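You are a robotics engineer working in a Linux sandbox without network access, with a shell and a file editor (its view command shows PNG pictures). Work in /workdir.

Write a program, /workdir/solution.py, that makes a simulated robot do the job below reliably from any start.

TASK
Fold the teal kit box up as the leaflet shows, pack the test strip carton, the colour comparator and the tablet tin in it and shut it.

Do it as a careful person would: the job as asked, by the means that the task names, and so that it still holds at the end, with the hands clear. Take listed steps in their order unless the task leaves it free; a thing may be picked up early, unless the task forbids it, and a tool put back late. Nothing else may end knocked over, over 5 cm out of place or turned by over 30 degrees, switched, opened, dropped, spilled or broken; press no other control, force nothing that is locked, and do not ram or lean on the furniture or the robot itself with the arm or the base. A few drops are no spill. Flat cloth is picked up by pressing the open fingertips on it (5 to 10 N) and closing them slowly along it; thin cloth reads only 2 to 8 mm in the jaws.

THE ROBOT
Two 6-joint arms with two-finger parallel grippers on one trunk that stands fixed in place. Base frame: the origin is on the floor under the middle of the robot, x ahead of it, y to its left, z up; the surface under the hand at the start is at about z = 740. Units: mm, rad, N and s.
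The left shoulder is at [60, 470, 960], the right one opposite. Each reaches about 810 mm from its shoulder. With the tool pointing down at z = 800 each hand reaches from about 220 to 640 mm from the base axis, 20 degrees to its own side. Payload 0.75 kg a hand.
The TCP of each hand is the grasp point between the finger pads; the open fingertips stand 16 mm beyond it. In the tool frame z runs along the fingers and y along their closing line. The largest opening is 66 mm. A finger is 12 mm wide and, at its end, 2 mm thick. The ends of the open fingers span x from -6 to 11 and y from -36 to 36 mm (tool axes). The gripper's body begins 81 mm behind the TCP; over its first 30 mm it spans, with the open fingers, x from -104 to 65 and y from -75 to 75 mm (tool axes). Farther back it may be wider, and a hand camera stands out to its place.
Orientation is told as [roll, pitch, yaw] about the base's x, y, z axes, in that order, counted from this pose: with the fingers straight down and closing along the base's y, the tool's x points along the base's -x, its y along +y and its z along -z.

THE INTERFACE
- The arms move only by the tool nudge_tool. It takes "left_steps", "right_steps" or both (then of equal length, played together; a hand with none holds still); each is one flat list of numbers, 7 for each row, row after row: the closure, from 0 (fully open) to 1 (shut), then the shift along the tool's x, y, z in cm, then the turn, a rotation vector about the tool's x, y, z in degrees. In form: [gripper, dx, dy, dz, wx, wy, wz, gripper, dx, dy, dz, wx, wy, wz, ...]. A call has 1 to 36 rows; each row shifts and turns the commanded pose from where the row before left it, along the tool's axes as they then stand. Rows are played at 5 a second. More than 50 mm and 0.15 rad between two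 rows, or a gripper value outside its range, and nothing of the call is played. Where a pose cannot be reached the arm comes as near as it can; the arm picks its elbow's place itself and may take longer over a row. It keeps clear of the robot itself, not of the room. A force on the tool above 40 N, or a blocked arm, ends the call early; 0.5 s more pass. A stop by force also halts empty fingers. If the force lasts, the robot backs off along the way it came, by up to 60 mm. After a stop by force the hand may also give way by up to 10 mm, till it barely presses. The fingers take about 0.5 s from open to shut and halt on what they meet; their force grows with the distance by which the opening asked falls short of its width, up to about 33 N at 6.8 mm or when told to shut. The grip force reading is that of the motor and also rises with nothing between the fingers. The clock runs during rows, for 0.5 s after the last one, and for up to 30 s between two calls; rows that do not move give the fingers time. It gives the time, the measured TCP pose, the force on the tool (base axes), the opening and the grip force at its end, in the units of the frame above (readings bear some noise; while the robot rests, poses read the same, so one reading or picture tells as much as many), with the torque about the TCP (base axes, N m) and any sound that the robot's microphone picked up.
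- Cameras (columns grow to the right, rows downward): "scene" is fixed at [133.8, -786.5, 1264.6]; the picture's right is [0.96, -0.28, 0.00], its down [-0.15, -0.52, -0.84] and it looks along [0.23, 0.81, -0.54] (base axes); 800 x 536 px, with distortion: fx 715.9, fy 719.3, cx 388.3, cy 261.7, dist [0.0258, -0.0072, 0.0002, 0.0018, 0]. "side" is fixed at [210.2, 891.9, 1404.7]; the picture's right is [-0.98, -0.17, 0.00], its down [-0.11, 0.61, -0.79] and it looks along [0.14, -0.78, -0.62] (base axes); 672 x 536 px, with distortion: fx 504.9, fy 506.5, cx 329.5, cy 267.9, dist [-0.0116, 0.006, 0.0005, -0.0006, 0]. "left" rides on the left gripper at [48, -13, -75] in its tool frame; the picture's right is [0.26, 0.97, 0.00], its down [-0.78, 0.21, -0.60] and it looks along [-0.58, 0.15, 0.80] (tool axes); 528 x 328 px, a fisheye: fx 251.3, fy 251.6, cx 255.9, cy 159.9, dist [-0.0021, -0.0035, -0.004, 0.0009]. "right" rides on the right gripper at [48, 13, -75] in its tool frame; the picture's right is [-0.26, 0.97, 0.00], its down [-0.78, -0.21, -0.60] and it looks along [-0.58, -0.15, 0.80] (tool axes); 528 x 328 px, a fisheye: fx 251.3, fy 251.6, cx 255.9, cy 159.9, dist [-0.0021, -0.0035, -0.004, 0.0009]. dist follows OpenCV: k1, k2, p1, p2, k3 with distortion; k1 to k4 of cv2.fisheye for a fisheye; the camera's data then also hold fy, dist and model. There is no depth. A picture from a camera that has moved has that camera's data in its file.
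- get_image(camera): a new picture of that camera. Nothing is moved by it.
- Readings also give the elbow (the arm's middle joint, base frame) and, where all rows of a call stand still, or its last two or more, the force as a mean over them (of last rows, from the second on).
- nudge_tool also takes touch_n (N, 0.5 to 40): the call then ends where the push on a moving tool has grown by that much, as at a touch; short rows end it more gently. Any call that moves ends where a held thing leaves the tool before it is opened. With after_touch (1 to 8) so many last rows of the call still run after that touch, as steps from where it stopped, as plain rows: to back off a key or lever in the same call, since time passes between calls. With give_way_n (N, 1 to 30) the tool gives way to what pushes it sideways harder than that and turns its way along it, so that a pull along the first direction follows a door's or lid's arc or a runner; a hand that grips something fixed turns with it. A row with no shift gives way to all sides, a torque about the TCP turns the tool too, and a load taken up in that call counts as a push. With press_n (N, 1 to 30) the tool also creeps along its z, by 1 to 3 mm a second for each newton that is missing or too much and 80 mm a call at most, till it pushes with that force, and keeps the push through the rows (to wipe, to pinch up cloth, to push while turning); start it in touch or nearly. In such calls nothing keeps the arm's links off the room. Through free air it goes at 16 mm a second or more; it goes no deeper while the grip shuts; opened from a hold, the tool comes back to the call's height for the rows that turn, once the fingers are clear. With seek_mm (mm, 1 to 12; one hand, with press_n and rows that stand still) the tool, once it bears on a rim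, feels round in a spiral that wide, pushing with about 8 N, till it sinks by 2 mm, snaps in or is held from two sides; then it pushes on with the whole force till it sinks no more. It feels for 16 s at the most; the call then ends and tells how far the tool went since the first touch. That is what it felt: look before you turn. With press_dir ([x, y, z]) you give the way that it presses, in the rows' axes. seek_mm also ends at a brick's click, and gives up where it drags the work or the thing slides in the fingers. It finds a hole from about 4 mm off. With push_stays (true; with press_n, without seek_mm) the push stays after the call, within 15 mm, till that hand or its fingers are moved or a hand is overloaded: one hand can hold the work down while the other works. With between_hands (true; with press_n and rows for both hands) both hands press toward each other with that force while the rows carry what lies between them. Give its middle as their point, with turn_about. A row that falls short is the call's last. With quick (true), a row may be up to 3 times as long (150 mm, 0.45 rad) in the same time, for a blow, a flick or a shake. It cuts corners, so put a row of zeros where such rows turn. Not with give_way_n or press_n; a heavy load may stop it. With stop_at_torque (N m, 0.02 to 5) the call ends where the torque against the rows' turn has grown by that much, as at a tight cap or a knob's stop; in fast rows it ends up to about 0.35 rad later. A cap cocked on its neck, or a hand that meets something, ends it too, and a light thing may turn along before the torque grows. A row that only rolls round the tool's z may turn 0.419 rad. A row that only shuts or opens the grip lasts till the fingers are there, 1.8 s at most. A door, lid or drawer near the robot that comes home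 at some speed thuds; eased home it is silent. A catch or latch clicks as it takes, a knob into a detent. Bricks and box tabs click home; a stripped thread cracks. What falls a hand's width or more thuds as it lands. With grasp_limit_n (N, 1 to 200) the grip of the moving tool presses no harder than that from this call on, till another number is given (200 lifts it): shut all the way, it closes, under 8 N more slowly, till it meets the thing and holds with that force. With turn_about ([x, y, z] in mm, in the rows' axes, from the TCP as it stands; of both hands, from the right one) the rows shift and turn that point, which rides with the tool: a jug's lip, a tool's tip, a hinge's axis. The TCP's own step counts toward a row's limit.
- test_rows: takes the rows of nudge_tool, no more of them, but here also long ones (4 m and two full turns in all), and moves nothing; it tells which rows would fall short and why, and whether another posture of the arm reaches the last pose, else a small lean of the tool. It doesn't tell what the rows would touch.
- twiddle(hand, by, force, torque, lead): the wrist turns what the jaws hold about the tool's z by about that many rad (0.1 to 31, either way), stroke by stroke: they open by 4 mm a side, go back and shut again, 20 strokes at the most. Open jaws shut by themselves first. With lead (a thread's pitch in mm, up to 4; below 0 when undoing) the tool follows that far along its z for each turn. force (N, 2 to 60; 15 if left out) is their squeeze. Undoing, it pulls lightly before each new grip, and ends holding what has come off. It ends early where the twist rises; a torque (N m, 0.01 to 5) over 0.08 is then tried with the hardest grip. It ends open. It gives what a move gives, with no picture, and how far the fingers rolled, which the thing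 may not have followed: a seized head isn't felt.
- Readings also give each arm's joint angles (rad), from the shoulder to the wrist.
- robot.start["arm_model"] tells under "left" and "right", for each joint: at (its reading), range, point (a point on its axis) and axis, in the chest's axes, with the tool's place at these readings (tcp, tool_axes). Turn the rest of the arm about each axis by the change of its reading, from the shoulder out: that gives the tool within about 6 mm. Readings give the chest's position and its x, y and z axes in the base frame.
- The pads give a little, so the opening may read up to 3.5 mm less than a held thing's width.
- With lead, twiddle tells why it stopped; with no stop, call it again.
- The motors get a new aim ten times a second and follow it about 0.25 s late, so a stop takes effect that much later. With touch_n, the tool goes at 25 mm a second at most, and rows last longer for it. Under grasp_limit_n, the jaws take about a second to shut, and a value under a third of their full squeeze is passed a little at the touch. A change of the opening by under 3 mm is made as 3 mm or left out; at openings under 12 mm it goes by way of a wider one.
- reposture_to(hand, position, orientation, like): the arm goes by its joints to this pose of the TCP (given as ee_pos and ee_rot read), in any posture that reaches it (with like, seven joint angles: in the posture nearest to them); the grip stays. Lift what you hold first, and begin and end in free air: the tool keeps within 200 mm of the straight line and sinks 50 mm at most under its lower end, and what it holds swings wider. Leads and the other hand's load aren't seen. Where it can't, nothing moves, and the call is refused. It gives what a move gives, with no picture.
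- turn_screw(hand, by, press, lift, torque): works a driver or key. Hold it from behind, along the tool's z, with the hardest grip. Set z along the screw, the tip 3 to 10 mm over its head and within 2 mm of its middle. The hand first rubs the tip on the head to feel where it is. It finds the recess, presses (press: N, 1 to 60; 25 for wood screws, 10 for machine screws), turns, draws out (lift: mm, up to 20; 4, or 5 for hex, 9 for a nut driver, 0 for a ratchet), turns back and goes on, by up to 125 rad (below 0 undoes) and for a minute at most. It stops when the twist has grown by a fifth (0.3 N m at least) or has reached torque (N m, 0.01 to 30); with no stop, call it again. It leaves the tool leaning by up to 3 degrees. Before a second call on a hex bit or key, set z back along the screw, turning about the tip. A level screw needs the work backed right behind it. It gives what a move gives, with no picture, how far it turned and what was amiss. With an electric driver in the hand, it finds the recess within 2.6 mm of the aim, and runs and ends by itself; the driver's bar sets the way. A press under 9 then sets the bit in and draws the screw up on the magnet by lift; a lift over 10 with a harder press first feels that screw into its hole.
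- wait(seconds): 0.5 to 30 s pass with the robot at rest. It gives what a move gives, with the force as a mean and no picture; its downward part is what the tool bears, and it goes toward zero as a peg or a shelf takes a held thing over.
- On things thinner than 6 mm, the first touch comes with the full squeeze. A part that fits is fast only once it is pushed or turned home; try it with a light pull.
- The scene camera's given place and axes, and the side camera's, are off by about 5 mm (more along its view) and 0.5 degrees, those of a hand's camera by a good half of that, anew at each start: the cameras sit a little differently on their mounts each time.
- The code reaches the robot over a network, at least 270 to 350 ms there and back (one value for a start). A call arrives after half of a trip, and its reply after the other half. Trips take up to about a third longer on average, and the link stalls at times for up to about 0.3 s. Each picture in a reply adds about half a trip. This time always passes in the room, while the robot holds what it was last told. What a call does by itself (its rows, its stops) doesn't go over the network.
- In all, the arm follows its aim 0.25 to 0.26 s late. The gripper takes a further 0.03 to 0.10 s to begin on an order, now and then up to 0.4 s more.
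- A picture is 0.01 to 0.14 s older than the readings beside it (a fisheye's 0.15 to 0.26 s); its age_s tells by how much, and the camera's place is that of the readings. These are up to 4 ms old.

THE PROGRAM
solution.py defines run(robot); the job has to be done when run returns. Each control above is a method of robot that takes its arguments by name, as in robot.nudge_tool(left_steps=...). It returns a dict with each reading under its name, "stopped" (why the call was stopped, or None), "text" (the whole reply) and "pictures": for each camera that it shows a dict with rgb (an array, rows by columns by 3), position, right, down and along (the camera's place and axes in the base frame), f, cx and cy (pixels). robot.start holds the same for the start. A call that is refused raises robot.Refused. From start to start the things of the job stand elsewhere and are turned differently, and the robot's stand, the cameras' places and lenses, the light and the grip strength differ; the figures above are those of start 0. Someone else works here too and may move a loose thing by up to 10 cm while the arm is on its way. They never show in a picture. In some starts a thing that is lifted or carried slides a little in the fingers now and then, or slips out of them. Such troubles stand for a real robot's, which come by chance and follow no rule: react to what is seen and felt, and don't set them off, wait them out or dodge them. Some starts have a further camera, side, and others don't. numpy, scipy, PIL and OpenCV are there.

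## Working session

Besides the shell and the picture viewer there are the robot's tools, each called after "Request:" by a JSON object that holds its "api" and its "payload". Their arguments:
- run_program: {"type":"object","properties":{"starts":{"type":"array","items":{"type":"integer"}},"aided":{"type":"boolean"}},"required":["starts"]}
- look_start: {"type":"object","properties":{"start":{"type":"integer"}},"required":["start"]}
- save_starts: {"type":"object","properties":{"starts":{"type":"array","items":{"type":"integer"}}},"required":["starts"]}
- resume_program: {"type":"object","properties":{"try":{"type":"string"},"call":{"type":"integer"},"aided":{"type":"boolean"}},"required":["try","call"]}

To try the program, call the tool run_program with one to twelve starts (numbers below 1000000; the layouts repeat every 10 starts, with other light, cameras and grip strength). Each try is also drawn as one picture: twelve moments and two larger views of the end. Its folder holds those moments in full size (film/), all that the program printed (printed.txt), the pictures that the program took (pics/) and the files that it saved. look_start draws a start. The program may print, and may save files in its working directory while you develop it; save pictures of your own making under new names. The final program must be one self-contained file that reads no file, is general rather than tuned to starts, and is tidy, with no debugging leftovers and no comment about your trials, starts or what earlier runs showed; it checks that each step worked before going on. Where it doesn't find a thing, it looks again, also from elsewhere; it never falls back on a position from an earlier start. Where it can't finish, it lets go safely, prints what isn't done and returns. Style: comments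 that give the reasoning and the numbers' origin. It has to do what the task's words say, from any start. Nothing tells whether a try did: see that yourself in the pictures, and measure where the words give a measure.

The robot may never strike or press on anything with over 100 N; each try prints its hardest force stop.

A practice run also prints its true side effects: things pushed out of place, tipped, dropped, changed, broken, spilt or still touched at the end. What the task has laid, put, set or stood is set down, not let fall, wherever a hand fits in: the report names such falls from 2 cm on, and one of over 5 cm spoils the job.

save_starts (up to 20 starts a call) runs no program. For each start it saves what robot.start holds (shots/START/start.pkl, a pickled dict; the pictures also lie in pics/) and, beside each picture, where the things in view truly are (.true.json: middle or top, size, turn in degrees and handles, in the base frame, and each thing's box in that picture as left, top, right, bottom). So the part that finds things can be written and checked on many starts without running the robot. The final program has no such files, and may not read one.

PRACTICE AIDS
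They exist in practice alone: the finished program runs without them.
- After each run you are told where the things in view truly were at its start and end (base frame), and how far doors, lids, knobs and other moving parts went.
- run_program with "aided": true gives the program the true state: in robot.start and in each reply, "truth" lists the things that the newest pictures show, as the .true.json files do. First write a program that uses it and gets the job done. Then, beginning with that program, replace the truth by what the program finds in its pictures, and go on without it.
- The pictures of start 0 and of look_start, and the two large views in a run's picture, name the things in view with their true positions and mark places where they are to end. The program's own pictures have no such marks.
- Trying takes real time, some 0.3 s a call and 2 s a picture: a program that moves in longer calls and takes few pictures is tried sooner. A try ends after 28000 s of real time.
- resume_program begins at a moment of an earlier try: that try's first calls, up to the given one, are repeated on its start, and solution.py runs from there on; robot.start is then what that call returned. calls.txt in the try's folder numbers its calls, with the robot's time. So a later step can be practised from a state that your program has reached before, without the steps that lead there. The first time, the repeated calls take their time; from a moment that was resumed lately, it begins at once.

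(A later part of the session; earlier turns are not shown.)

```bash
cd /workdir; cat src/p3_things.py src/p4_job.py
```

```text
def agreement(views, box):
    """The share of the expected edge points that are found within 3 pixels."""
    found, expected = evidence(views, box, 3)
    return found / max(expected, 30)


def scan_fold(views, box, name):
    """The box with the angle of one fold that explains most edges, out of its whole range."""
    family = [name]
    for other, panel in PANELS.items():
        family += [other] * (panel[0] in family)
    only = [INDEX[other] for other in family]
    _, point, axis, _ = PANELS[name]
    lever = max(np.linalg.norm(np.cross(np.r_[np.subtract(corner, point), 0], axis))
                for other in family for corner in PANELS[other][3])

    def score(angle):
        found, expected = evidence(views, box.folded({name: angle}), 6, only)
        return found - .3 * expected

    # A step moves the outermost edge by 7 mm, about as far as the search for an edge goes.
    angles = [box.angles[name], *np.arange(0, 125, np.degrees(7 / lever))]
    return box.folded({name: max(angles, key=score)})


def search_pose(views, box, steps=(24, 24, .12)):
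    pose, _ = climb(lambda p: sum(cover(view, Box(p, box.angles)) for view in views), box.pose, steps, 3)
    return Box(pose, box.angles)


def find_blank(views):
    """The flat blank, from anywhere in front of the robot and at any yaw."""
    xs, ys = np.arange(180., 620, 5), np.arange(-400., 500, 5)
    rows, columns = np.nonzero(sum(view.plan(view.tealness, xs, ys, TABLE) > .3 for view in views))
    if len(rows) < 500:
        return None
    middle = np.array([xs[columns].mean(), ys[rows].mean(), 0])
    # The blank's middle lies about 55 mm from that of its base, toward the lid.
    boxes = [Box([*(middle - turn(yaw * Z) @ Y * 55)[:2], yaw]) for yaw in np.arange(-np.pi, np.pi, np.pi / 12)]
    boxes = sorted(boxes, key=lambda box: -sum(cover(view, box) for view in views))[:4]
    return max((search_pose(views, box) for box in boxes), key=lambda box: sum(cover(view, box) for view in views))


def find_table_edge(views):
    """The x of the table's front edge, which runs along y and is brighter than the floor behind it."""
    xs, ys, steps = np.arange(160., 310, 2), np.arange(-350., 400, 5), []
    for view in views:
        grey = view.plan(np.where(view.tealness > .15, np.nan, view.grey), xs, ys, TABLE, np.nan)
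        grey[grey < 60] = np.nan
        steps.append(np.log(grey[:, 4:] / grey[:, :-4]))
    steps = np.concatenate(steps)
    profile = [np.median(column[~np.isnan(column)]) if (~np.isnan(column)).sum() > 20 else 0 for column in steps.T]
    return xs[2 + np.argmax(profile)] if max(profile) > .05 else None


# --------------------------------------------------------------------------------- the items

CARTON, TIN, COMPARATOR = 'test strip carton', 'tablet tin', 'colour comparator'
SIZE = {CARTON: (85, 42, 20), TIN: (51, 51, 20), COMPARATOR: (90, 36, 22)}
# The comparator's seven patches, from red to violet, lie 11.8 mm apart along the middle of its top.
PATCHES = np.array([[225, 35, 35], [235, 140, 35], [235, 220, 40], [100, 190, 55], [45, 150, 125],
                    [45, 85, 185], [110, 55, 170]])
PATCH_POINTS = np.array([[[11.8 * k + x, y - 1, 22] for x in (-4.5, 0, 4.5) for y in (-4.5, 0, 4.5)] for k in range(-3, 4)])


def chroma(rgb):
    grey = rgb.mean(-1, keepdims=True)
    return (rgb - grey) / (grey + 20)


def orange(view):
    if not hasattr(view, 'orange'):
        red, green, blue = view.rgb.transpose(2, 0, 1)
        mask = ((red - blue > .5 * red + 10) & (green > .25 * red) & (green < .8 * red)).astype(np.float32)
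        view.orange = cv2.morphologyEx(mask, cv2.MORPH_CLOSE, np.ones((5, 5)))     # closes over the print
    return view.orange


def likeness(name, view, pose, floor):
    """How well the item at this pose (x, y, yaw), standing on the level floor, fits the picture; 1 at best."""
    def pixels(points):
        return view.project(points @ turn(pose[2] * Z).T + [pose[0], pose[1], floor])

    if name == CARTON:      # the overlap of its outline with the orange near it
        corners = np.array(list(itertools.product((-.5, .5), (-.5, .5), (0, 1)))) * SIZE[name]
        areas = []
        for scale in (1, 1.4):
            mask = np.zeros(view.grey.shape, np.uint8)
            hull = cv2.convexHull((pixels(corners * [scale, scale, 1]).clip(-999, 1999) * 8).astype(np.int32))
            cv2.fillConvexPoly(mask, hull, 1, shift=3)
            areas.append((cv2.mean(orange(view), mask)[0] * cv2.countNonZero(mask), cv2.contourArea(hull) / 64))
        (inside, area), (around, _) = areas
        return inside / (area + around - inside + 1)
    if name == COMPARATOR:  # the colours of its patches
        seen, wanted = chroma(sample(view.rgb, pixels(PATCH_POINTS))), chroma(PATCHES)[:, None]
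        size = np.maximum(np.linalg.norm(seen, axis=2), .7 * np.linalg.norm(wanted, axis=2))
        return np.mean(np.sum(seen * wanted, 2) / size / np.linalg.norm(wanted, axis=2))
    # The tin's top is colourless, bears print, and is brighter all round than its shadow or its side.
    around = np.arange(0, 360, 12)
    rings = pixels(np.array([np.c_[r * cos(around), r * sin(around), np.full(30, 20)] for r in (5, 11, 22, 28.5)]))
    grey = sample(view.grey, rings)
    contrast = np.tanh((grey[2] - grey[3]) / (grey[2] + 1) / .15) * (sample(view.hidden, rings[3:], 1)[0] == 0)
    printed = grey[:2].min() < .95 * np.percentile(grey[2], 75)
    white = np.abs(chroma(sample(view.rgb, rings[:2]))).mean() < .12
    return (contrast.mean() - contrast.std() / 2) * (1 if printed and white else .3)


def find_item(name, view, region, floor=TABLE):
    """The item's pose (x, y, yaw) within the region (x from, x to, y from, y to), or None."""
    xs, ys = np.arange(*region[:2], 2.), np.arange(*region[2:], 2.)
    top = floor + SIZE[name][2]
    if name == CARTON:
        hints = cv2.GaussianBlur(view.plan(orange(view), xs, ys, top - 10), (0, 0), 8)
    elif name == COMPARATOR:    # its middle patch is the only leaf green thing
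        red, green, blue = view.plan(view.rgb, xs, ys, top).transpose(2, 0, 1)
        hints = cv2.GaussianBlur(np.maximum(green - np.maximum(red, blue), 0) * (red > .8 * blue), (0, 0), 2)
    else:
        grey = view.plan(view.grey, xs, ys, top)
        radius = 2 * np.hypot(*np.mgrid[-16:17, -16:17])
        rim, outside = (np.abs(radius - 21) < 3).astype(np.float32), (np.abs(radius - 29) < 3).astype(np.float32)
        hints = cv2.filter2D(grey, -1, rim / rim.sum() - outside / outside.sum())
        hints *= cv2.erode((grey > 60).astype(np.uint8), (radius < 30).astype(np.uint8))
    rows, columns = np.nonzero((hints == cv2.dilate(hints, np.ones((15, 15)))) & (hints > .01))
    best, top_score = None, .45
    for k in np.argsort(-hints[rows, columns])[:8 if name == TIN else 3]:
        def score(pose):
            return likeness(name, view, pose, floor)

        yaws = [0] if name == TIN else np.arange(-np.pi, np.pi, np.pi / 12)
        start = max(([xs[columns[k]], ys[rows[k]], yaw] for yaw in yaws), key=score)
        pose, value = climb(score, start, (4, 4, 0 if name == TIN else .1), 3)
        if value > top_score:
            best, top_score = pose, value
    return best


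# ----------------------------------------------------------------------------------- the job

# Poses of the left hand from which the blank shows the arm's offsets best; the right hand's are
# their mirror images. Each is x, y, height, lean forward, lean to the side, and yaw. They were
# chosen for the least expected error of the fingertips in the poses that the folds need.
CHART_POSES = [(340, 150, 90, -40, 10, -45), (420, 205, 120, 0, 25, -135), (260, 175, 160, 45, -5, -45),
               (450, 230, 100, -20, -55, -75), (410, 340, 160, -30, -55, 30), (360, 200, 210, 35, -50, 165)]


class Lookout(Rig):
    """Knows where things are."""

    def __init__(self, robot):
        super().__init__(robot)
        self.mounts = {hand: camera_mount(arm, robot.start) for hand, arm in self.arms.items()}
        self.calibration = np.zeros(30)
        self.box = self.table_edge = None
        self.items = {}

    def view(self, camera):
        return View(camera, self.call('get_image', camera=camera)['pictures'][camera], self.mounts, self.calibration)

    def look_from(self, aims):
        """The last aim is held for two more rows, because a hand's picture is up to 0.26 s old."""
        self.move({hand: [aim.but(swing=True), aim, aim] for hand, aim in aims.items()})
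        return [self.view(hand) for hand in aims]

    def perch(self, hand, x=None, y=None):
        """High over the hand's own end of the box, its camera looking in along the box, fingers shut."""
        side = SIDE[hand]
        if x is None:
            x, y = (np.clip(self.box.pose[0], 330, 420), self.box.pose[1]) if self.box else (380, 0)
            y += 150 * side
        return Aim(np.array([x, y, TABLE + 230]), tool_axes(-Z, X * side), 0)

    def overview(self):
        return self.look_from({hand: self.perch(hand) for hand in SIDE if hand not in self.holding}) + [self.view('scene')]

    def calibrate(self):
        """Finds the blank, the errors of arms and cameras, the table's edge and the items."""
        for _ in range(3):
            self.box, self.calibration = None, np.zeros(30)
            views = self.overview()
            self.box = find_blank(views)
            if self.box is None:
                continue
            self.box = search_pose(views[-1:], self.box, (8, 8, .03))
            for view in views[:2]:
                self.align_wrist(view)
            self.learn(views, (20, 14, 10, 7, 4))
            for x, y, height, ahead, aside, yaw in CHART_POSES:
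                views += self.look_from({
                    hand: Aim(np.array([x, side * y, TABLE + height]),
                              turn(np.radians([side * aside, -ahead, 0])) @ turn(Z * np.radians(side * yaw)) @ DOWN, 0)
                    for hand, side in SIDE.items()})
                self.learn(views, (20, 12, 7, 4))
            views += self.overview()
            self.learn(views, (7, 4, 3))
            # If the blank was moved meanwhile, no one pose of it fits all the pictures.
            if min(agreement([view], self.box) for view in views) > .45:
                self.table_edge = find_table_edge([view for view in views if view.camera in SIDE])
                return views
        raise Unfinished('the flat blank was not found')

    def align_wrist(self, view):
        """A first guess at a wrist's offsets, which turn the picture by more than the search for edges spans."""
        joints = UNKNOWNS[view.camera][3:6]

        def score(offsets):
            self.calibration[joints] = offsets
            view.place(self.calibration)
            return cover(view, self.box)

        score(climb(score, np.zeros(3), (.03, .03, .03), 2)[0])

    def learn(self, views, reaches):
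        self.box, self.calibration = fit_box(views, self.box, self.calibration, learn=True, reaches=reaches)
        for hand, arm in self.arms.items():
            offsets = self.calibration[UNKNOWNS[hand][:6]]
            arm.q, arm.offsets = arm.q + offsets - arm.offsets, offsets
```

```bash
cd /workdir; cat dev/act.py; cat dev/shim.py
```

```text
from mot import *
def lean(h,p,most=575.):
    """tool axes pointing down, leaning toward the shoulder as far as the reach asks"""
    sh=np.array([60,470.*SIDE[h],960]); out=unit((p-sh)*[1,1,0])
    for a in np.arange(8,50,1.):
        z=out*np.sin(rad(a))-Z*np.cos(rad(a))
        if np.linalg.norm(p-z*216-sh)<most: break
    return tool(z,[0,1,0])
class Act(Bot):
    def away(s,h,dz=90,w=None):
        p,R=s.aimed(h); w=s.st[h]['w'] if w is None else w
        return Aim(np.r_[p[:2],740+dz],R,w)
    def home(s,h):
        return Aim([300,250*SIDE[h],900],tool([0,0,-1],[0,1,0]),s.st[h]['w'],joint=True)
    def drag(s,x,y,yaw):
        s.frame(); o0,a0=s.o,np.arctan2(s.B[1,0],s.B[0,0]); pts={'left':np.array([0,200,3.]),'right':np.array([0,-50,3.])}
        R={h:lean(h,s.P(pts[h])) for h in SIDE}
        s.go('over',**{h:Aim(s.P(pts[h])+Z*60,R[h],0,joint=True) for h in SIDE})
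        s.go('near',step=15,**{h:Aim(s.P(pts[h])+Z*14,R[h],0) for h in SIDE}); s.trim(*SIDE)
        s.go('press',step=5,**{h:[Aim(s.P(pts[h]),R[h],0),Aim(s.P(pts[h]),R[h],0,-9*Z)] for h in SIDE})
        at=lambda h,u: o0+(np.array([x,y,740])-o0)*u+rz(a0+(rad(yaw)-a0)*u)@pts[h]
        s.go('drag',step=8,**{h:[Aim(at(h,u),R[h],0,5*unit(at(h,u+.01)-at(h,u))-9*Z) for u in np.linspace(0,1,5)] for h in SIDE})
        if s.fake: s.robot.box=(x,y,yaw)
        s.go('up',step=6,**{h:[Aim(at(h,1),R[h],0),Aim(at(h,1)+Z*15,R[h],0),Aim(at(h,1)+Z*80,R[h],0,step=30)] for h in SIDE})
    def hold(s,h,x,y,R,F=20):
        s.frame(); p=s.P(x,y,3)
        s.go('over',**{h:Aim(p+Z*90,R,0,joint=True)})
        s.go('near',step=20,**{h:Aim(p+Z*14,R,0)}); s.trim(h)
        s.go('hold',step=5,**{h:[Aim(p,R,0),Aim(p,R,0,-F*Z)]}); s.mem['hold']=(h,p,R,F)
    def holding(s,extra=0*Z):
        h,p,R,F=s.mem['hold']; return {h:Aim(p,R,0,extra-F*Z)}
    def unhold(s):
        h,p,R,F=s.mem.pop('hold')
        s.go('unhold',step=6,**{h:[Aim(p,R,0),Aim(p+Z*15,R,0),Aim(p+Z*100,R,0,step=30)]})
    def edge(s,hinge,out,L,R,finger):
        s.frame(); H=s.P(*hinge,1.5); d0=s.B@np.r_[out,0.]; ax=np.cross(d0,Z)
        along=unit(R[:,2]-ax*(R[:,2]@ax)); flat=np.degrees(np.arctan2(-along@Z,-along@d0))
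        def at(a,deep=0,gap=0,f=0,t=0,dn=0,w=OPEN,step=None):
            b=rad(a); d=d0*np.cos(b)+Z*np.sin(b); n=Z*np.cos(b)-d0*np.sin(b)
            p=H+d*L-n*1.5+deep*(along if a<flat else -d)+gap*d0
            return Aim(p,R,w,-f*d+t*n-dn*Z,finger,step=step)
        return at,d0
    def prise(s,h,hinge,out,L,R,finger,push=16,down=10,top=40,t0=3):
        at,d0=s.edge(hinge,out,L,R,finger); a=at(0,gap=7)
        s.go('over',**{h:Aim(a.p+Z*80,R,OPEN,joint=True)})
        s.go('near',step=20,**{h:Aim(a.p+Z*14,R,OPEN)}); s.trim(h)
        s.go('push',step=3,**{h:[a,at(0,gap=7,dn=2),at(0,f=3,dn=2),at(0,f=push*.7,dn=3)]},**s.holding(d0*push*.3))
        s.go('push',step=3,**{h:at(0,f=push,dn=down)},**s.holding(d0*push*.5))
        s.go('arc',step=6,**{h:[at(a,f=push,t=t0*(1+a/40)) for a in range(0,top+1,5)]})
        s.wait(3)
        s.go('let',step=6,**{h:[at(top-10,f=4,t=2),at(top-20),at(top-25,gap=12)]},**s.holding())
    def overfold(s,h,hinge,out,L,R,finger,a0,top=135,time=8):
        at,d0=s.edge(hinge,out,L,R,finger); deep=min(14,L*np.sin(rad(a0))-1); a=at(a0,deep,gap=9)
        s.go('behind',step=8,**{h:a}); s.trim(h)
        s.go('raise',step=7,**{h:[at(a0,deep,f=6,t=1)]+[at(a,np.interp(a,[a0,70],[deep,14]),f=np.interp(a,[45,75],[6,0]),t=3) for a in np.linspace(a0,90,8)[1:]]})
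        s.go('fold',step=7,**{h:[at(90,14,t=3,w=32)]+[at(a,14,t=4,w=32) for a in np.linspace(90,top,5)[1:]]})
        s.wait(time)
        s.go('back',step=10,**{h:[at(a,14,w=32) for a in np.linspace(top,60,5)]+[Aim(at(60,14,w=32).p+Z*70,R,32,step=30)]})
    def ear(s,h,sx,sy,side=80,top=150,time=8,z=27,r=40):
        s.frame(); turn=sx*sy; R0=s.R([0,0,-1],[turn,0,0])
        def at(a,w,dz=0,x=104,F=0):
            T=rz(turn*rad(a)); return Aim(s.P(np.array([sx*x,sy*78.3,z+dz])+T@[0,sy*r,0]),T@R0,w)
        x0=101.5+45/np.tan(rad(side))
        s.go('over',**{h:Aim(at(0,0,60,x0).p,R0,30,joint=True)})
        s.go('near',step=20,**{h:at(0,30,38,x0)}); s.trim(h)
        s.go('grip',step=10,**{h:[at(0,30,0,x0),at(0,16,0,103),at(0,0,0,102),at(0,0,0,102)]})
        for k in range(3): s.go('twist',step=15,**{h:[at(a,0,x=np.interp(a,[0,45],[102,104])) for a in np.linspace(top*k/3,top*(k+1)/3,6)[1:]]})
        s.wait(time)
        s.go('let',step=15,**{h:[at(a,0) for a in np.linspace(top,90,6)[1:]]+[at(90,20),at(90,20)]})
        s.go('out',**{h:at(90,20,70)})
    def roll(s,a0,h='right',x=0):
        s.frame()
        def at(y,z,w,tilt,F=(0,0,0),finger=-1): return Aim(s.P(x,y,z),s.R([0,np.tan(rad(tilt)),-1],[0,1,0]),w,s.B@F,finger)
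        def on(a,r,w=66,tilt=45,F=(0,0,0)): return at(-81.5-r*np.cos(rad(a))-1.5*np.sin(rad(a)),1.5+r*np.sin(rad(a))-1.5*np.cos(rad(a)),w,tilt,F)
        s.go('over',**{h:[at(-150,125,66,10),at(-190,110,66,25),at(-185,60,66,25)]})
        s.go('near',step=15,**{h:at(-165,18,66,35)}); s.trim(h)
        s.go('under',step=6,**{h:[at(-150,6,66,35),at(-126,6,66,35),on(a0+12,44,tilt=35),on(45,44,tilt=35)]}); s.trim(h)
        s.go('raise',step=6,**{h:[on(60,44,tilt=40),on(75,44,tilt=50)]}); s.trim(h)
        s.go('raise',step=6,**{h:[on(82,44,tilt=58)]}); s.trim(h)
        s.go('lower',step=6,**{h:[on(80,25,tilt=58)]}); s.trim(h)
        for p in ([on(82,18,62,48)],[on(84,18,52,35)],[on(86,18,43,20)],[on(88,18,34,8)],[on(89,17,24,0)],[on(90,16,16,0)],[at(-78,16,0,0,finger=0)]*3):
            s.go('roll',step=4,**{h:p})
        s.look(h); s.wait(3); s.wait(5)
        s.go('open',step=6,**{h:[at(-78,20,30,0,finger=0)]*3}); s.go('out',**{h:at(-78,100,30,0,finger=0)})
    def strip(s,fw,top,depth,w,lean=None,F=(0,0,0),gap=0,split=.6):
        """-y finger on the inner wall's outer face, depth from its edge"""
        R,t=frames(dict(FW=fw,WT=top*split,IW=top*(1-split)))['IW']; p=R@[0,-192.5+depth,-1.5 if w else 0]+t
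        psi=rad(fw+top if lean is None else lean)
        return Aim(s.P(p-[0,gap,0]),s.R([0,np.cos(psi),-np.sin(psi)],[0,np.sin(psi),np.cos(psi)]),w,s.B@F,-1)
    def precrease(s,fw0,top0,most=125,h='right'):
        s.frame()
        def pad(fw,top,deep,gap=0,f=0):
            a=s.strip(fw,top,0,66,78,gap=gap); a.p=a.p+a.R[:,2]*deep; psi=rad(fw+top); a.F=s.B@[0,f*np.cos(psi),-f*np.sin(psi)]; return a
        z=frames(dict(FW=fw0,WT=top0*.6,IW=top0*.4))['IW']; deep=min(14,(z[0]@[0,-192.5,0]+z[1])[2]-3)
        s.go('behind',step=8,**{h:pad(fw0,top0,deep,gap=9)}); s.trim(h)
        s.go('raise',step=8,**{h:[pad(fw0,top0,deep,f=3)]+[pad(fw0+(40-fw0)*u,top0+(15-top0)*u,deep+(14-deep)*u,f=3*(1-u)) for u in np.linspace(0,1,5)[1:]]}); s.trim(h)
        s.go('raise',step=8,**{h:[pad(52,15,20),pad(62,16,35)]}); s.trim(h)
        D=57; P=lambda f,t,w=0: s.strip(f,t,D,w,split=1)
        s.go('pinch',step=8,**{h:[P(62,16,40),P(64,14,12),P(64,14,0),P(64,14,0)]})
        s.go('twist',step=10,**{h:[P(64-58*u,14+72*u) for u in np.linspace(0,1,6)[1:]]})
        s.go('twist',step=10,**{h:[P(6,t) for t in np.linspace(86,most-6,4)[1:]]}); s.wait(8)
        s.go('let',step=8,**{h:[P(20,90),P(30,72)]})
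        a=P(30,72); s.go('let',step=20,**{h:[Aim(a.p,a.R,30),Aim(a.p,a.R,30),Aim(a.p-a.R[:,2]*80,a.R,30)]})
    def wall(s,w,tilt=0,z=18,F=0):
        T=rx(rad(tilt)); c=np.array([0,-83,0]); return Aim(s.P(c+T@(np.array([0,-78,z])-c)),s.B@T@tool([0,0,-1],[0,1,0]),w,-F*Z)
    def gripwall(s):
        s.frame(); s.go('over',right=s.wall(36,z=75)); s.trim('right'); s.go('near',step=15,right=s.wall(36,z=22)); s.trim('right')
        s.go('grip',step=6,right=[s.wall(36),s.wall(0),s.wall(0),s.wall(0)])
    def lidup(s):
        s.frame()
        def at(y,z,lean,w=66): return Aim(s.P(0,y,z),s.R([0,-np.sin(rad(lean)),-np.cos(rad(lean))],[0,1,0]),w,finger=1)
        def on(a,r,lean): return at(81.5+r*np.cos(rad(a))+1.5*np.sin(rad(a)),1.5+r*np.sin(rad(a))-1.5*np.cos(rad(a)),lean)
        s.go('over',left=Aim(at(355,90,45).p,at(355,90,45).R,66,joint=True))
        s.go('tilt',step=3,right=s.wall(0,7))
        s.go('near',step=15,left=at(355,22,45)); s.trim('left')
        s.go('under',step=10,left=[at(345,15,45),at(312,15,45),on(10,228,45)])
        s.go('level',step=6,left=on(18,228,45),right=s.wall(0,0,F=4))
        s.go('raise',step=15,left=[on(a,228,np.interp(a,[25,90],[45,10])) for a in np.linspace(18,97,9)[1:]]); s.wait(8)
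        s.go('let',step=20,left=[on(a,228,np.interp(a,[25,90],[45,10])) for a in np.linspace(97,50,5)[1:]])
        a=on(50,228,32); s.go('out',left=Aim(a.p-a.R[:,2]*60,a.R,66))
    def wing(s,sx,bw,lid,top=145,time=8,lam=20,r=36,y=248,flip=1):
        s.frame(); n='RW' if sx>0 else 'LW'
        def at(a,w,back=0):
            R,t=frames({'BW':bw,'LID':lid,n:a})[n]; z=-R@[sx*np.sin(rad(lam)),np.cos(rad(lam)),0]
            return Aim(s.P(R@[sx*(96.7+r),y,0]+t-z*back),s.R(z,R[:,2]*flip),w)
        a=at(0,60,70); s.go('over',left=Aim(a.p,a.R,60,joint=True))
        s.go('near',step=20,left=at(0,60,35)); s.trim('left')
        s.go('grip',step=10,left=[at(0,60),at(0,20),at(0,0),at(0,0)])
        for k in range(3): s.go('twist',step=15,left=[at(a,0) for a in np.linspace(top*k/3,top*(k+1)/3,6)[1:]])
        s.wait(time)
        s.go('let',step=15,left=[at(a,0) for a in np.linspace(top,88,6)[1:]]+[at(88,24),at(88,24)])
        s.go('out',left=at(88,24,90))
    def flap(s,bw,lid,most=125,low=8,time=8):
        s.frame()
        def at(b,l,f,w,back=0):
            R,t=frames(dict(BW=b,LID=l,FL=f))['FL']; z=-R[:,1]
            return Aim(s.P(R@[0,295,0]+t-z*back),s.R(z,-R[:,2]),w)
        a=at(bw,lid,0,60,80); s.go('over',left=Aim(a.p,a.R,60,joint=True))
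        s.go('near',step=20,left=at(bw,lid,0,60,50)); s.trim('left')
        s.go('grip',step=10,left=[at(bw,lid,0,60),at(bw,lid,0,20),at(bw,lid,0,0),at(bw,lid,0,0)])
        s.go('twist',step=15,left=[at(bw+(low-bw)*u,lid*(1-u),(most-low)*u,0) for u in np.linspace(0,1,9)[1:]]); s.wait(time)
        s.go('carry',step=15,left=[at(b,0,most-b,0) for b in np.linspace(low,55,5)[1:]])
        s.go('let',step=15,left=[at(48,0,70,0),at(48,0,70,40),at(48,0,70,40)]); s.go('out',left=at(48,0,70,40,70))
    def onlid(s,bw,lid,r,pitch,w=66):
        """left hand from behind, upper finger's tip on the lid's outer face"""
        R,t=frames(dict(BW=bw,LID=lid))['LID']; b=rad(pitch)
        return Aim(s.P(R@[0,134.5+r,-1.5]+t),s.R([0,-np.cos(b),-np.sin(b)],[0,np.sin(b),-np.cos(b)]),w,finger=-1)
    def ontop(s,dz=0,F=0,w=50):
        return Aim(s.P(0,-76,60+dz),s.R([0,1,-1.1],[1,0,0]),w,-F*Z)
    def onflap(s,lid,fl,r,pitch=40,w=50,off=0):
        R,t=frames(dict(BW=90,LID=lid,FL=fl))['FL']; b=rad(pitch)
        return Aim(s.P(R@[0,287.7+r,-1.5-off]+t),s.R([0,np.cos(b),-np.sin(b)],[1,0,0]),w)
    def vee(s,lid,fl,a,b,back=0,pitch=None,w=None,F=0):
        Fr=frames(dict(BW=90,LID=lid,FL=fl)); U=Fr['LID'][0]@[0,287.7-a,-1.5]+Fr['LID'][1]; L=Fr['FL'][0]@[0,287.7+b,-1.5]+Fr['FL'][1]
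        p=np.arctan2((U-L)[1],(U-L)[2]) if pitch is None else rad(pitch); R=s.R([0,np.cos(p),-np.sin(p)],[0,np.sin(p),np.cos(p)])
        return Aim(s.P(U)-R[:,2]*back,R,np.linalg.norm(U-L) if w is None else w,-F*Z,finger=1)
"""dev only: logging, records, checkpoints"""
import pickle, os, sys, time, zlib
import kit
from kit import *
from scipy.spatial import cKDTree
np.set_printoptions(precision=1,suppress=True,linewidth=200)
LOG=open('log.txt','w')
def log(*a): print(*a,file=LOG,flush=True)
AB={'near side':'LS','far side':'RS','near front ear':'LFE','far front ear':'RFE','near back ear':'LBE','far back ear':'RBE','front wall':'FW','wall top':'WT','inner wall':'IW','back wall':'BW','lid':'LID','near wing':'LW','far wing':'RW','flap':'FL'}
TN={'left side':'near side','right side':'far side','left front ear':'near front ear','right front ear':'far front ear','left back ear':'near back ear','right back ear':'far back ear','left lid wing':'near wing','right lid wing':'far wing','lid flap':'flap'}
def _box(x,y,z,n=4): return np.array([[a,b,c] for a in np.linspace(*x,n) for b in np.linspace(*y,n) for c in np.linspace(*z,n)])
def cloud(h,q,w):
    p,R=forward(h,q); wr=p-R[:,2]*200; el=shoulder(h)+turn(-SIDE[h]*q[0]*Z)@turn((q[1]+CRANK)*Y)@Z*UPPER_ARM; P=[]
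    for sg in (-1,1):
        for z in np.linspace(16,-45,9):
            u=(16-z)/61; P+=[[x,sg*(w/2+y),z] for x in (-6-18*u,0,6+22*u) for y in (0,2+20*u)]
        P+=list(_box((-20,20),(sg*w/2,sg*(w/2+40)),(-60,-81),3))
    P=np.r_[P,_box((-22,30),(-68,68),(-81,-111),6),_box((-25,30),(-30,30),(-111,-200),5),_box((-106,-55),(-22,22),(-100,-140)),_box((40,64),(-13*SIDE[h]-11,-13*SIDE[h]+11),(-68,-92),3)]
    P=P@R.T+p; d=unit(el-wr); a=unit(np.cross(d,Z)); b=np.cross(d,a)
    return np.r_[P,[wr+d*t+28*(a*np.cos(f)+b*np.sin(f)) for t in np.arange(-20,300,20) for f in np.arange(8)*np.pi/4]]
I=lambda v:','.join(str(int(round(x))) for x in v)
class Shim:
    verbose=True; check=False
    def setup(s,resume=None):
        s.n=0; s.T={}; s.A={}; s.shown={}; s.pics=[]; s.marks={}; s.t0=time.process_time()
        if resume:
            run,n=resume; st=pickle.loads(pickle.load(open(f'/workdir/runs/{run}/marks.pkl','rb'))[n]); vars(s).update(st); s.pics=[]; s.marks={}
        s.truth(s.robot.start); return s
    def truth(s,r):
        for t in r.get('truth',[]):
            k=t['name'].replace('teal kit box ',''); k=TN.get(k,k); s.T[k]=t
            if k in AB: s.A[k]=t['now']
    def tpose(s):
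        t=s.T.get('teal kit box'); return None if t is None else np.array([*t['centre'][:2],np.radians(t['yaw'])])
    def changes(s):
        out=[]
        for k,v in s.A.items():
            if abs(v-s.shown.get(k,0))>=2: s.shown[k]=v; out.append(f'{AB[k]}={v:.0f}')
        for k in ('teal kit box',CARTON,TIN,COMPARATOR):
            if k in s.T:
                t=s.T[k]; b=np.array([*t['centre'],t['yaw'],t['tilt']])
                if np.abs(b-s.shown.get(k,0)).max()>2.5: s.shown[k]=b; out.append(f"{k.split()[-1][:4]}=[{I(b)}]")
        return ' '.join(out)
    def call(s,control,**a):
        r=super().call(control,**a); s.n+=1; s.truth(r)
        if r.get('stopped'): log(s.n,'  STOP',r['stopped'][:100])
        for k in r:
            if k=='heard' or 'out of reach' in k: log(s.n,'  NOTE',k,str(r[k])[:100])
        return r
    def view(s,camera):
        v=super().view(camera); s.pics.append(dict(n=s.n,camera=camera,picture=v.picture,A=dict(s.A),T=dict(s.T),cal=s.calibration.copy(),box=s.box and (s.box.pose,s.box.angles))); v.n=s.n; return v
    def move(s,paths,*a,**k):
        f=sys._getframe(1); tag=f'{f.f_code.co_name}:{f.f_lineno}'; s.trace={h:[] for h in SIDE}
        try: super().move(paths,*a,**k)
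        finally:
            h=next((h for h in paths if h not in s.holding),list(paths)[0]); c=s.changes()
            if s.box and s.verbose and (c or s.verbose>1):
                arm=s.arms[h]; B=s.box.axes; p=fingertips(h,arm.read_joints(s.reading)+arm.offsets)[0]; aim=paths[h][-1] if isinstance(paths[h],list) else paths[h]
                log(s.n,tag,f"{h[0]} p={I(B.T@(p-s.box.origin))} e={I(B.T@(p-aim.tip))} w={s.width(h):.0f}",c)
    def mark(s,tag=''):
        s.marks[s.n]=pickle.dumps({k:v for k,v in vars(s).items() if k not in('robot','pics','marks')}); log(s.n,'MARK',tag,f"t={s.reading['time_s']:.0f}")
    def save(s):
        pickle.dump(s.marks,open('marks.pkl','wb')); pickle.dump(dict(pics=s.pics,mounts=s.mounts,cal=s.calibration),open('pics.pkl','wb')); log('cpu',round(time.process_time()-s.t0),'calls',s.n)
class Fake:
    """stands in for the robot: the arms go where they are told; reports clearances"""
    def __init__(s,start):
        s.start=start; s.r={k:v for k,v in start.items() if k!='pictures'}; s.r['stopped']=None; s.warn=[]
        s.pose={h:(np.array(start[h+'_ee_pos'],float),Rotation.from_euler('xyz',start[h+'_ee_rot']).as_matrix()@DOWN) for h in SIDE}; s.w={h:66 for h in SIDE}; s.job=None; s.q={}
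    def wait(s,**k): return s.r
    def nudge_tool(s,**k):
        rows={h:np.reshape(k[h+'_steps'],(-1,7)) for h in SIDE if h+'_steps' in k}; W=dict(reach=0,gap=999,j5=9,lim=9,body=999,table=999,easel=999,card=999,jump=0)
        for i in range(len(next(iter(rows.values())))):
            for h,r in rows.items():
                p,R=s.pose[h]; p,R=s.pose[h]=(p+R@r[i,1:4]*10,R@turn(np.radians(r[i,4:]))); s.w[h]=66*(1-r[i,0]); q=inverse(h,p,R)
                W['jump']=max(W['jump'],np.abs(q-s.q.get(h,q)).max()); s.q[h]=q
                W['reach']=max(W['reach'],np.linalg.norm(p-R[:,2]*200-shoulder(h))); W['j5']=min(W['j5'],q[4]); W['lim']=min(W['lim'],(q-LOWEST).min(),(HIGHEST-q).min())
            C={h:cloud(h,inverse(h,*s.pose[h]),s.w[h]) for h in SIDE}; W['gap']=min(W['gap'],cKDTree(C['left']).query(C['right'])[0].min())
            for h in rows:
                c=C[h]; W['body']=min(W['body'],np.hypot(np.maximum(c[:,0]-180,0),np.maximum(c[:,2]-835,0)).min())
                if not s.job.arms[h].force.any(): W['table']=min(W['table'],c[162:,2].min()-740)
                m=(np.abs(c[:,1]-100)<350)&(c[:,2]<1010)
                if m.any(): W['easel']=min(W['easel'],(595+.6*(c[m,2]-740)-c[m,0]).min())
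                if s.job.box is not None and s.transit:
                    P=s.job.box.place(EDGE_POINTS[:,0].astype(int),EDGE_POINTS[:,2:5]); W['card']=min(W['card'],cKDTree(P).query(c)[0].min())
        for h in rows:
            p,R=s.pose[h]; s.r=dict(s.r); s.r[h+'_ee_pos']=p; s.r[h+'_ee_rot']=Rotation.from_matrix(R@DOWN).as_euler('xyz'); s.r[h+'_grip_width']=s.w[h]
        bad=' '.join(f'{k}={W[k]:.2f}' for k,b in (('reach',W['reach']>598),('gap',W['gap']<20),('j5',W['j5']<.2),('lim',W['lim']<.03),('body',W['body']<12),('table',W['table']<15),('easel',W['easel']<10),('card',W['card']<15),('jump',W['jump']>.4)) if b)
        if bad:
            f=sys._getframe(1)
            while f.f_code.co_name in('call','move','look_from'): f=f.f_back
            s.warn.append(f'{f.f_code.co_name}:{f.f_lineno} {"".join(h[0] for h in rows)} {bad}')
        return s.r
    transit=False
```

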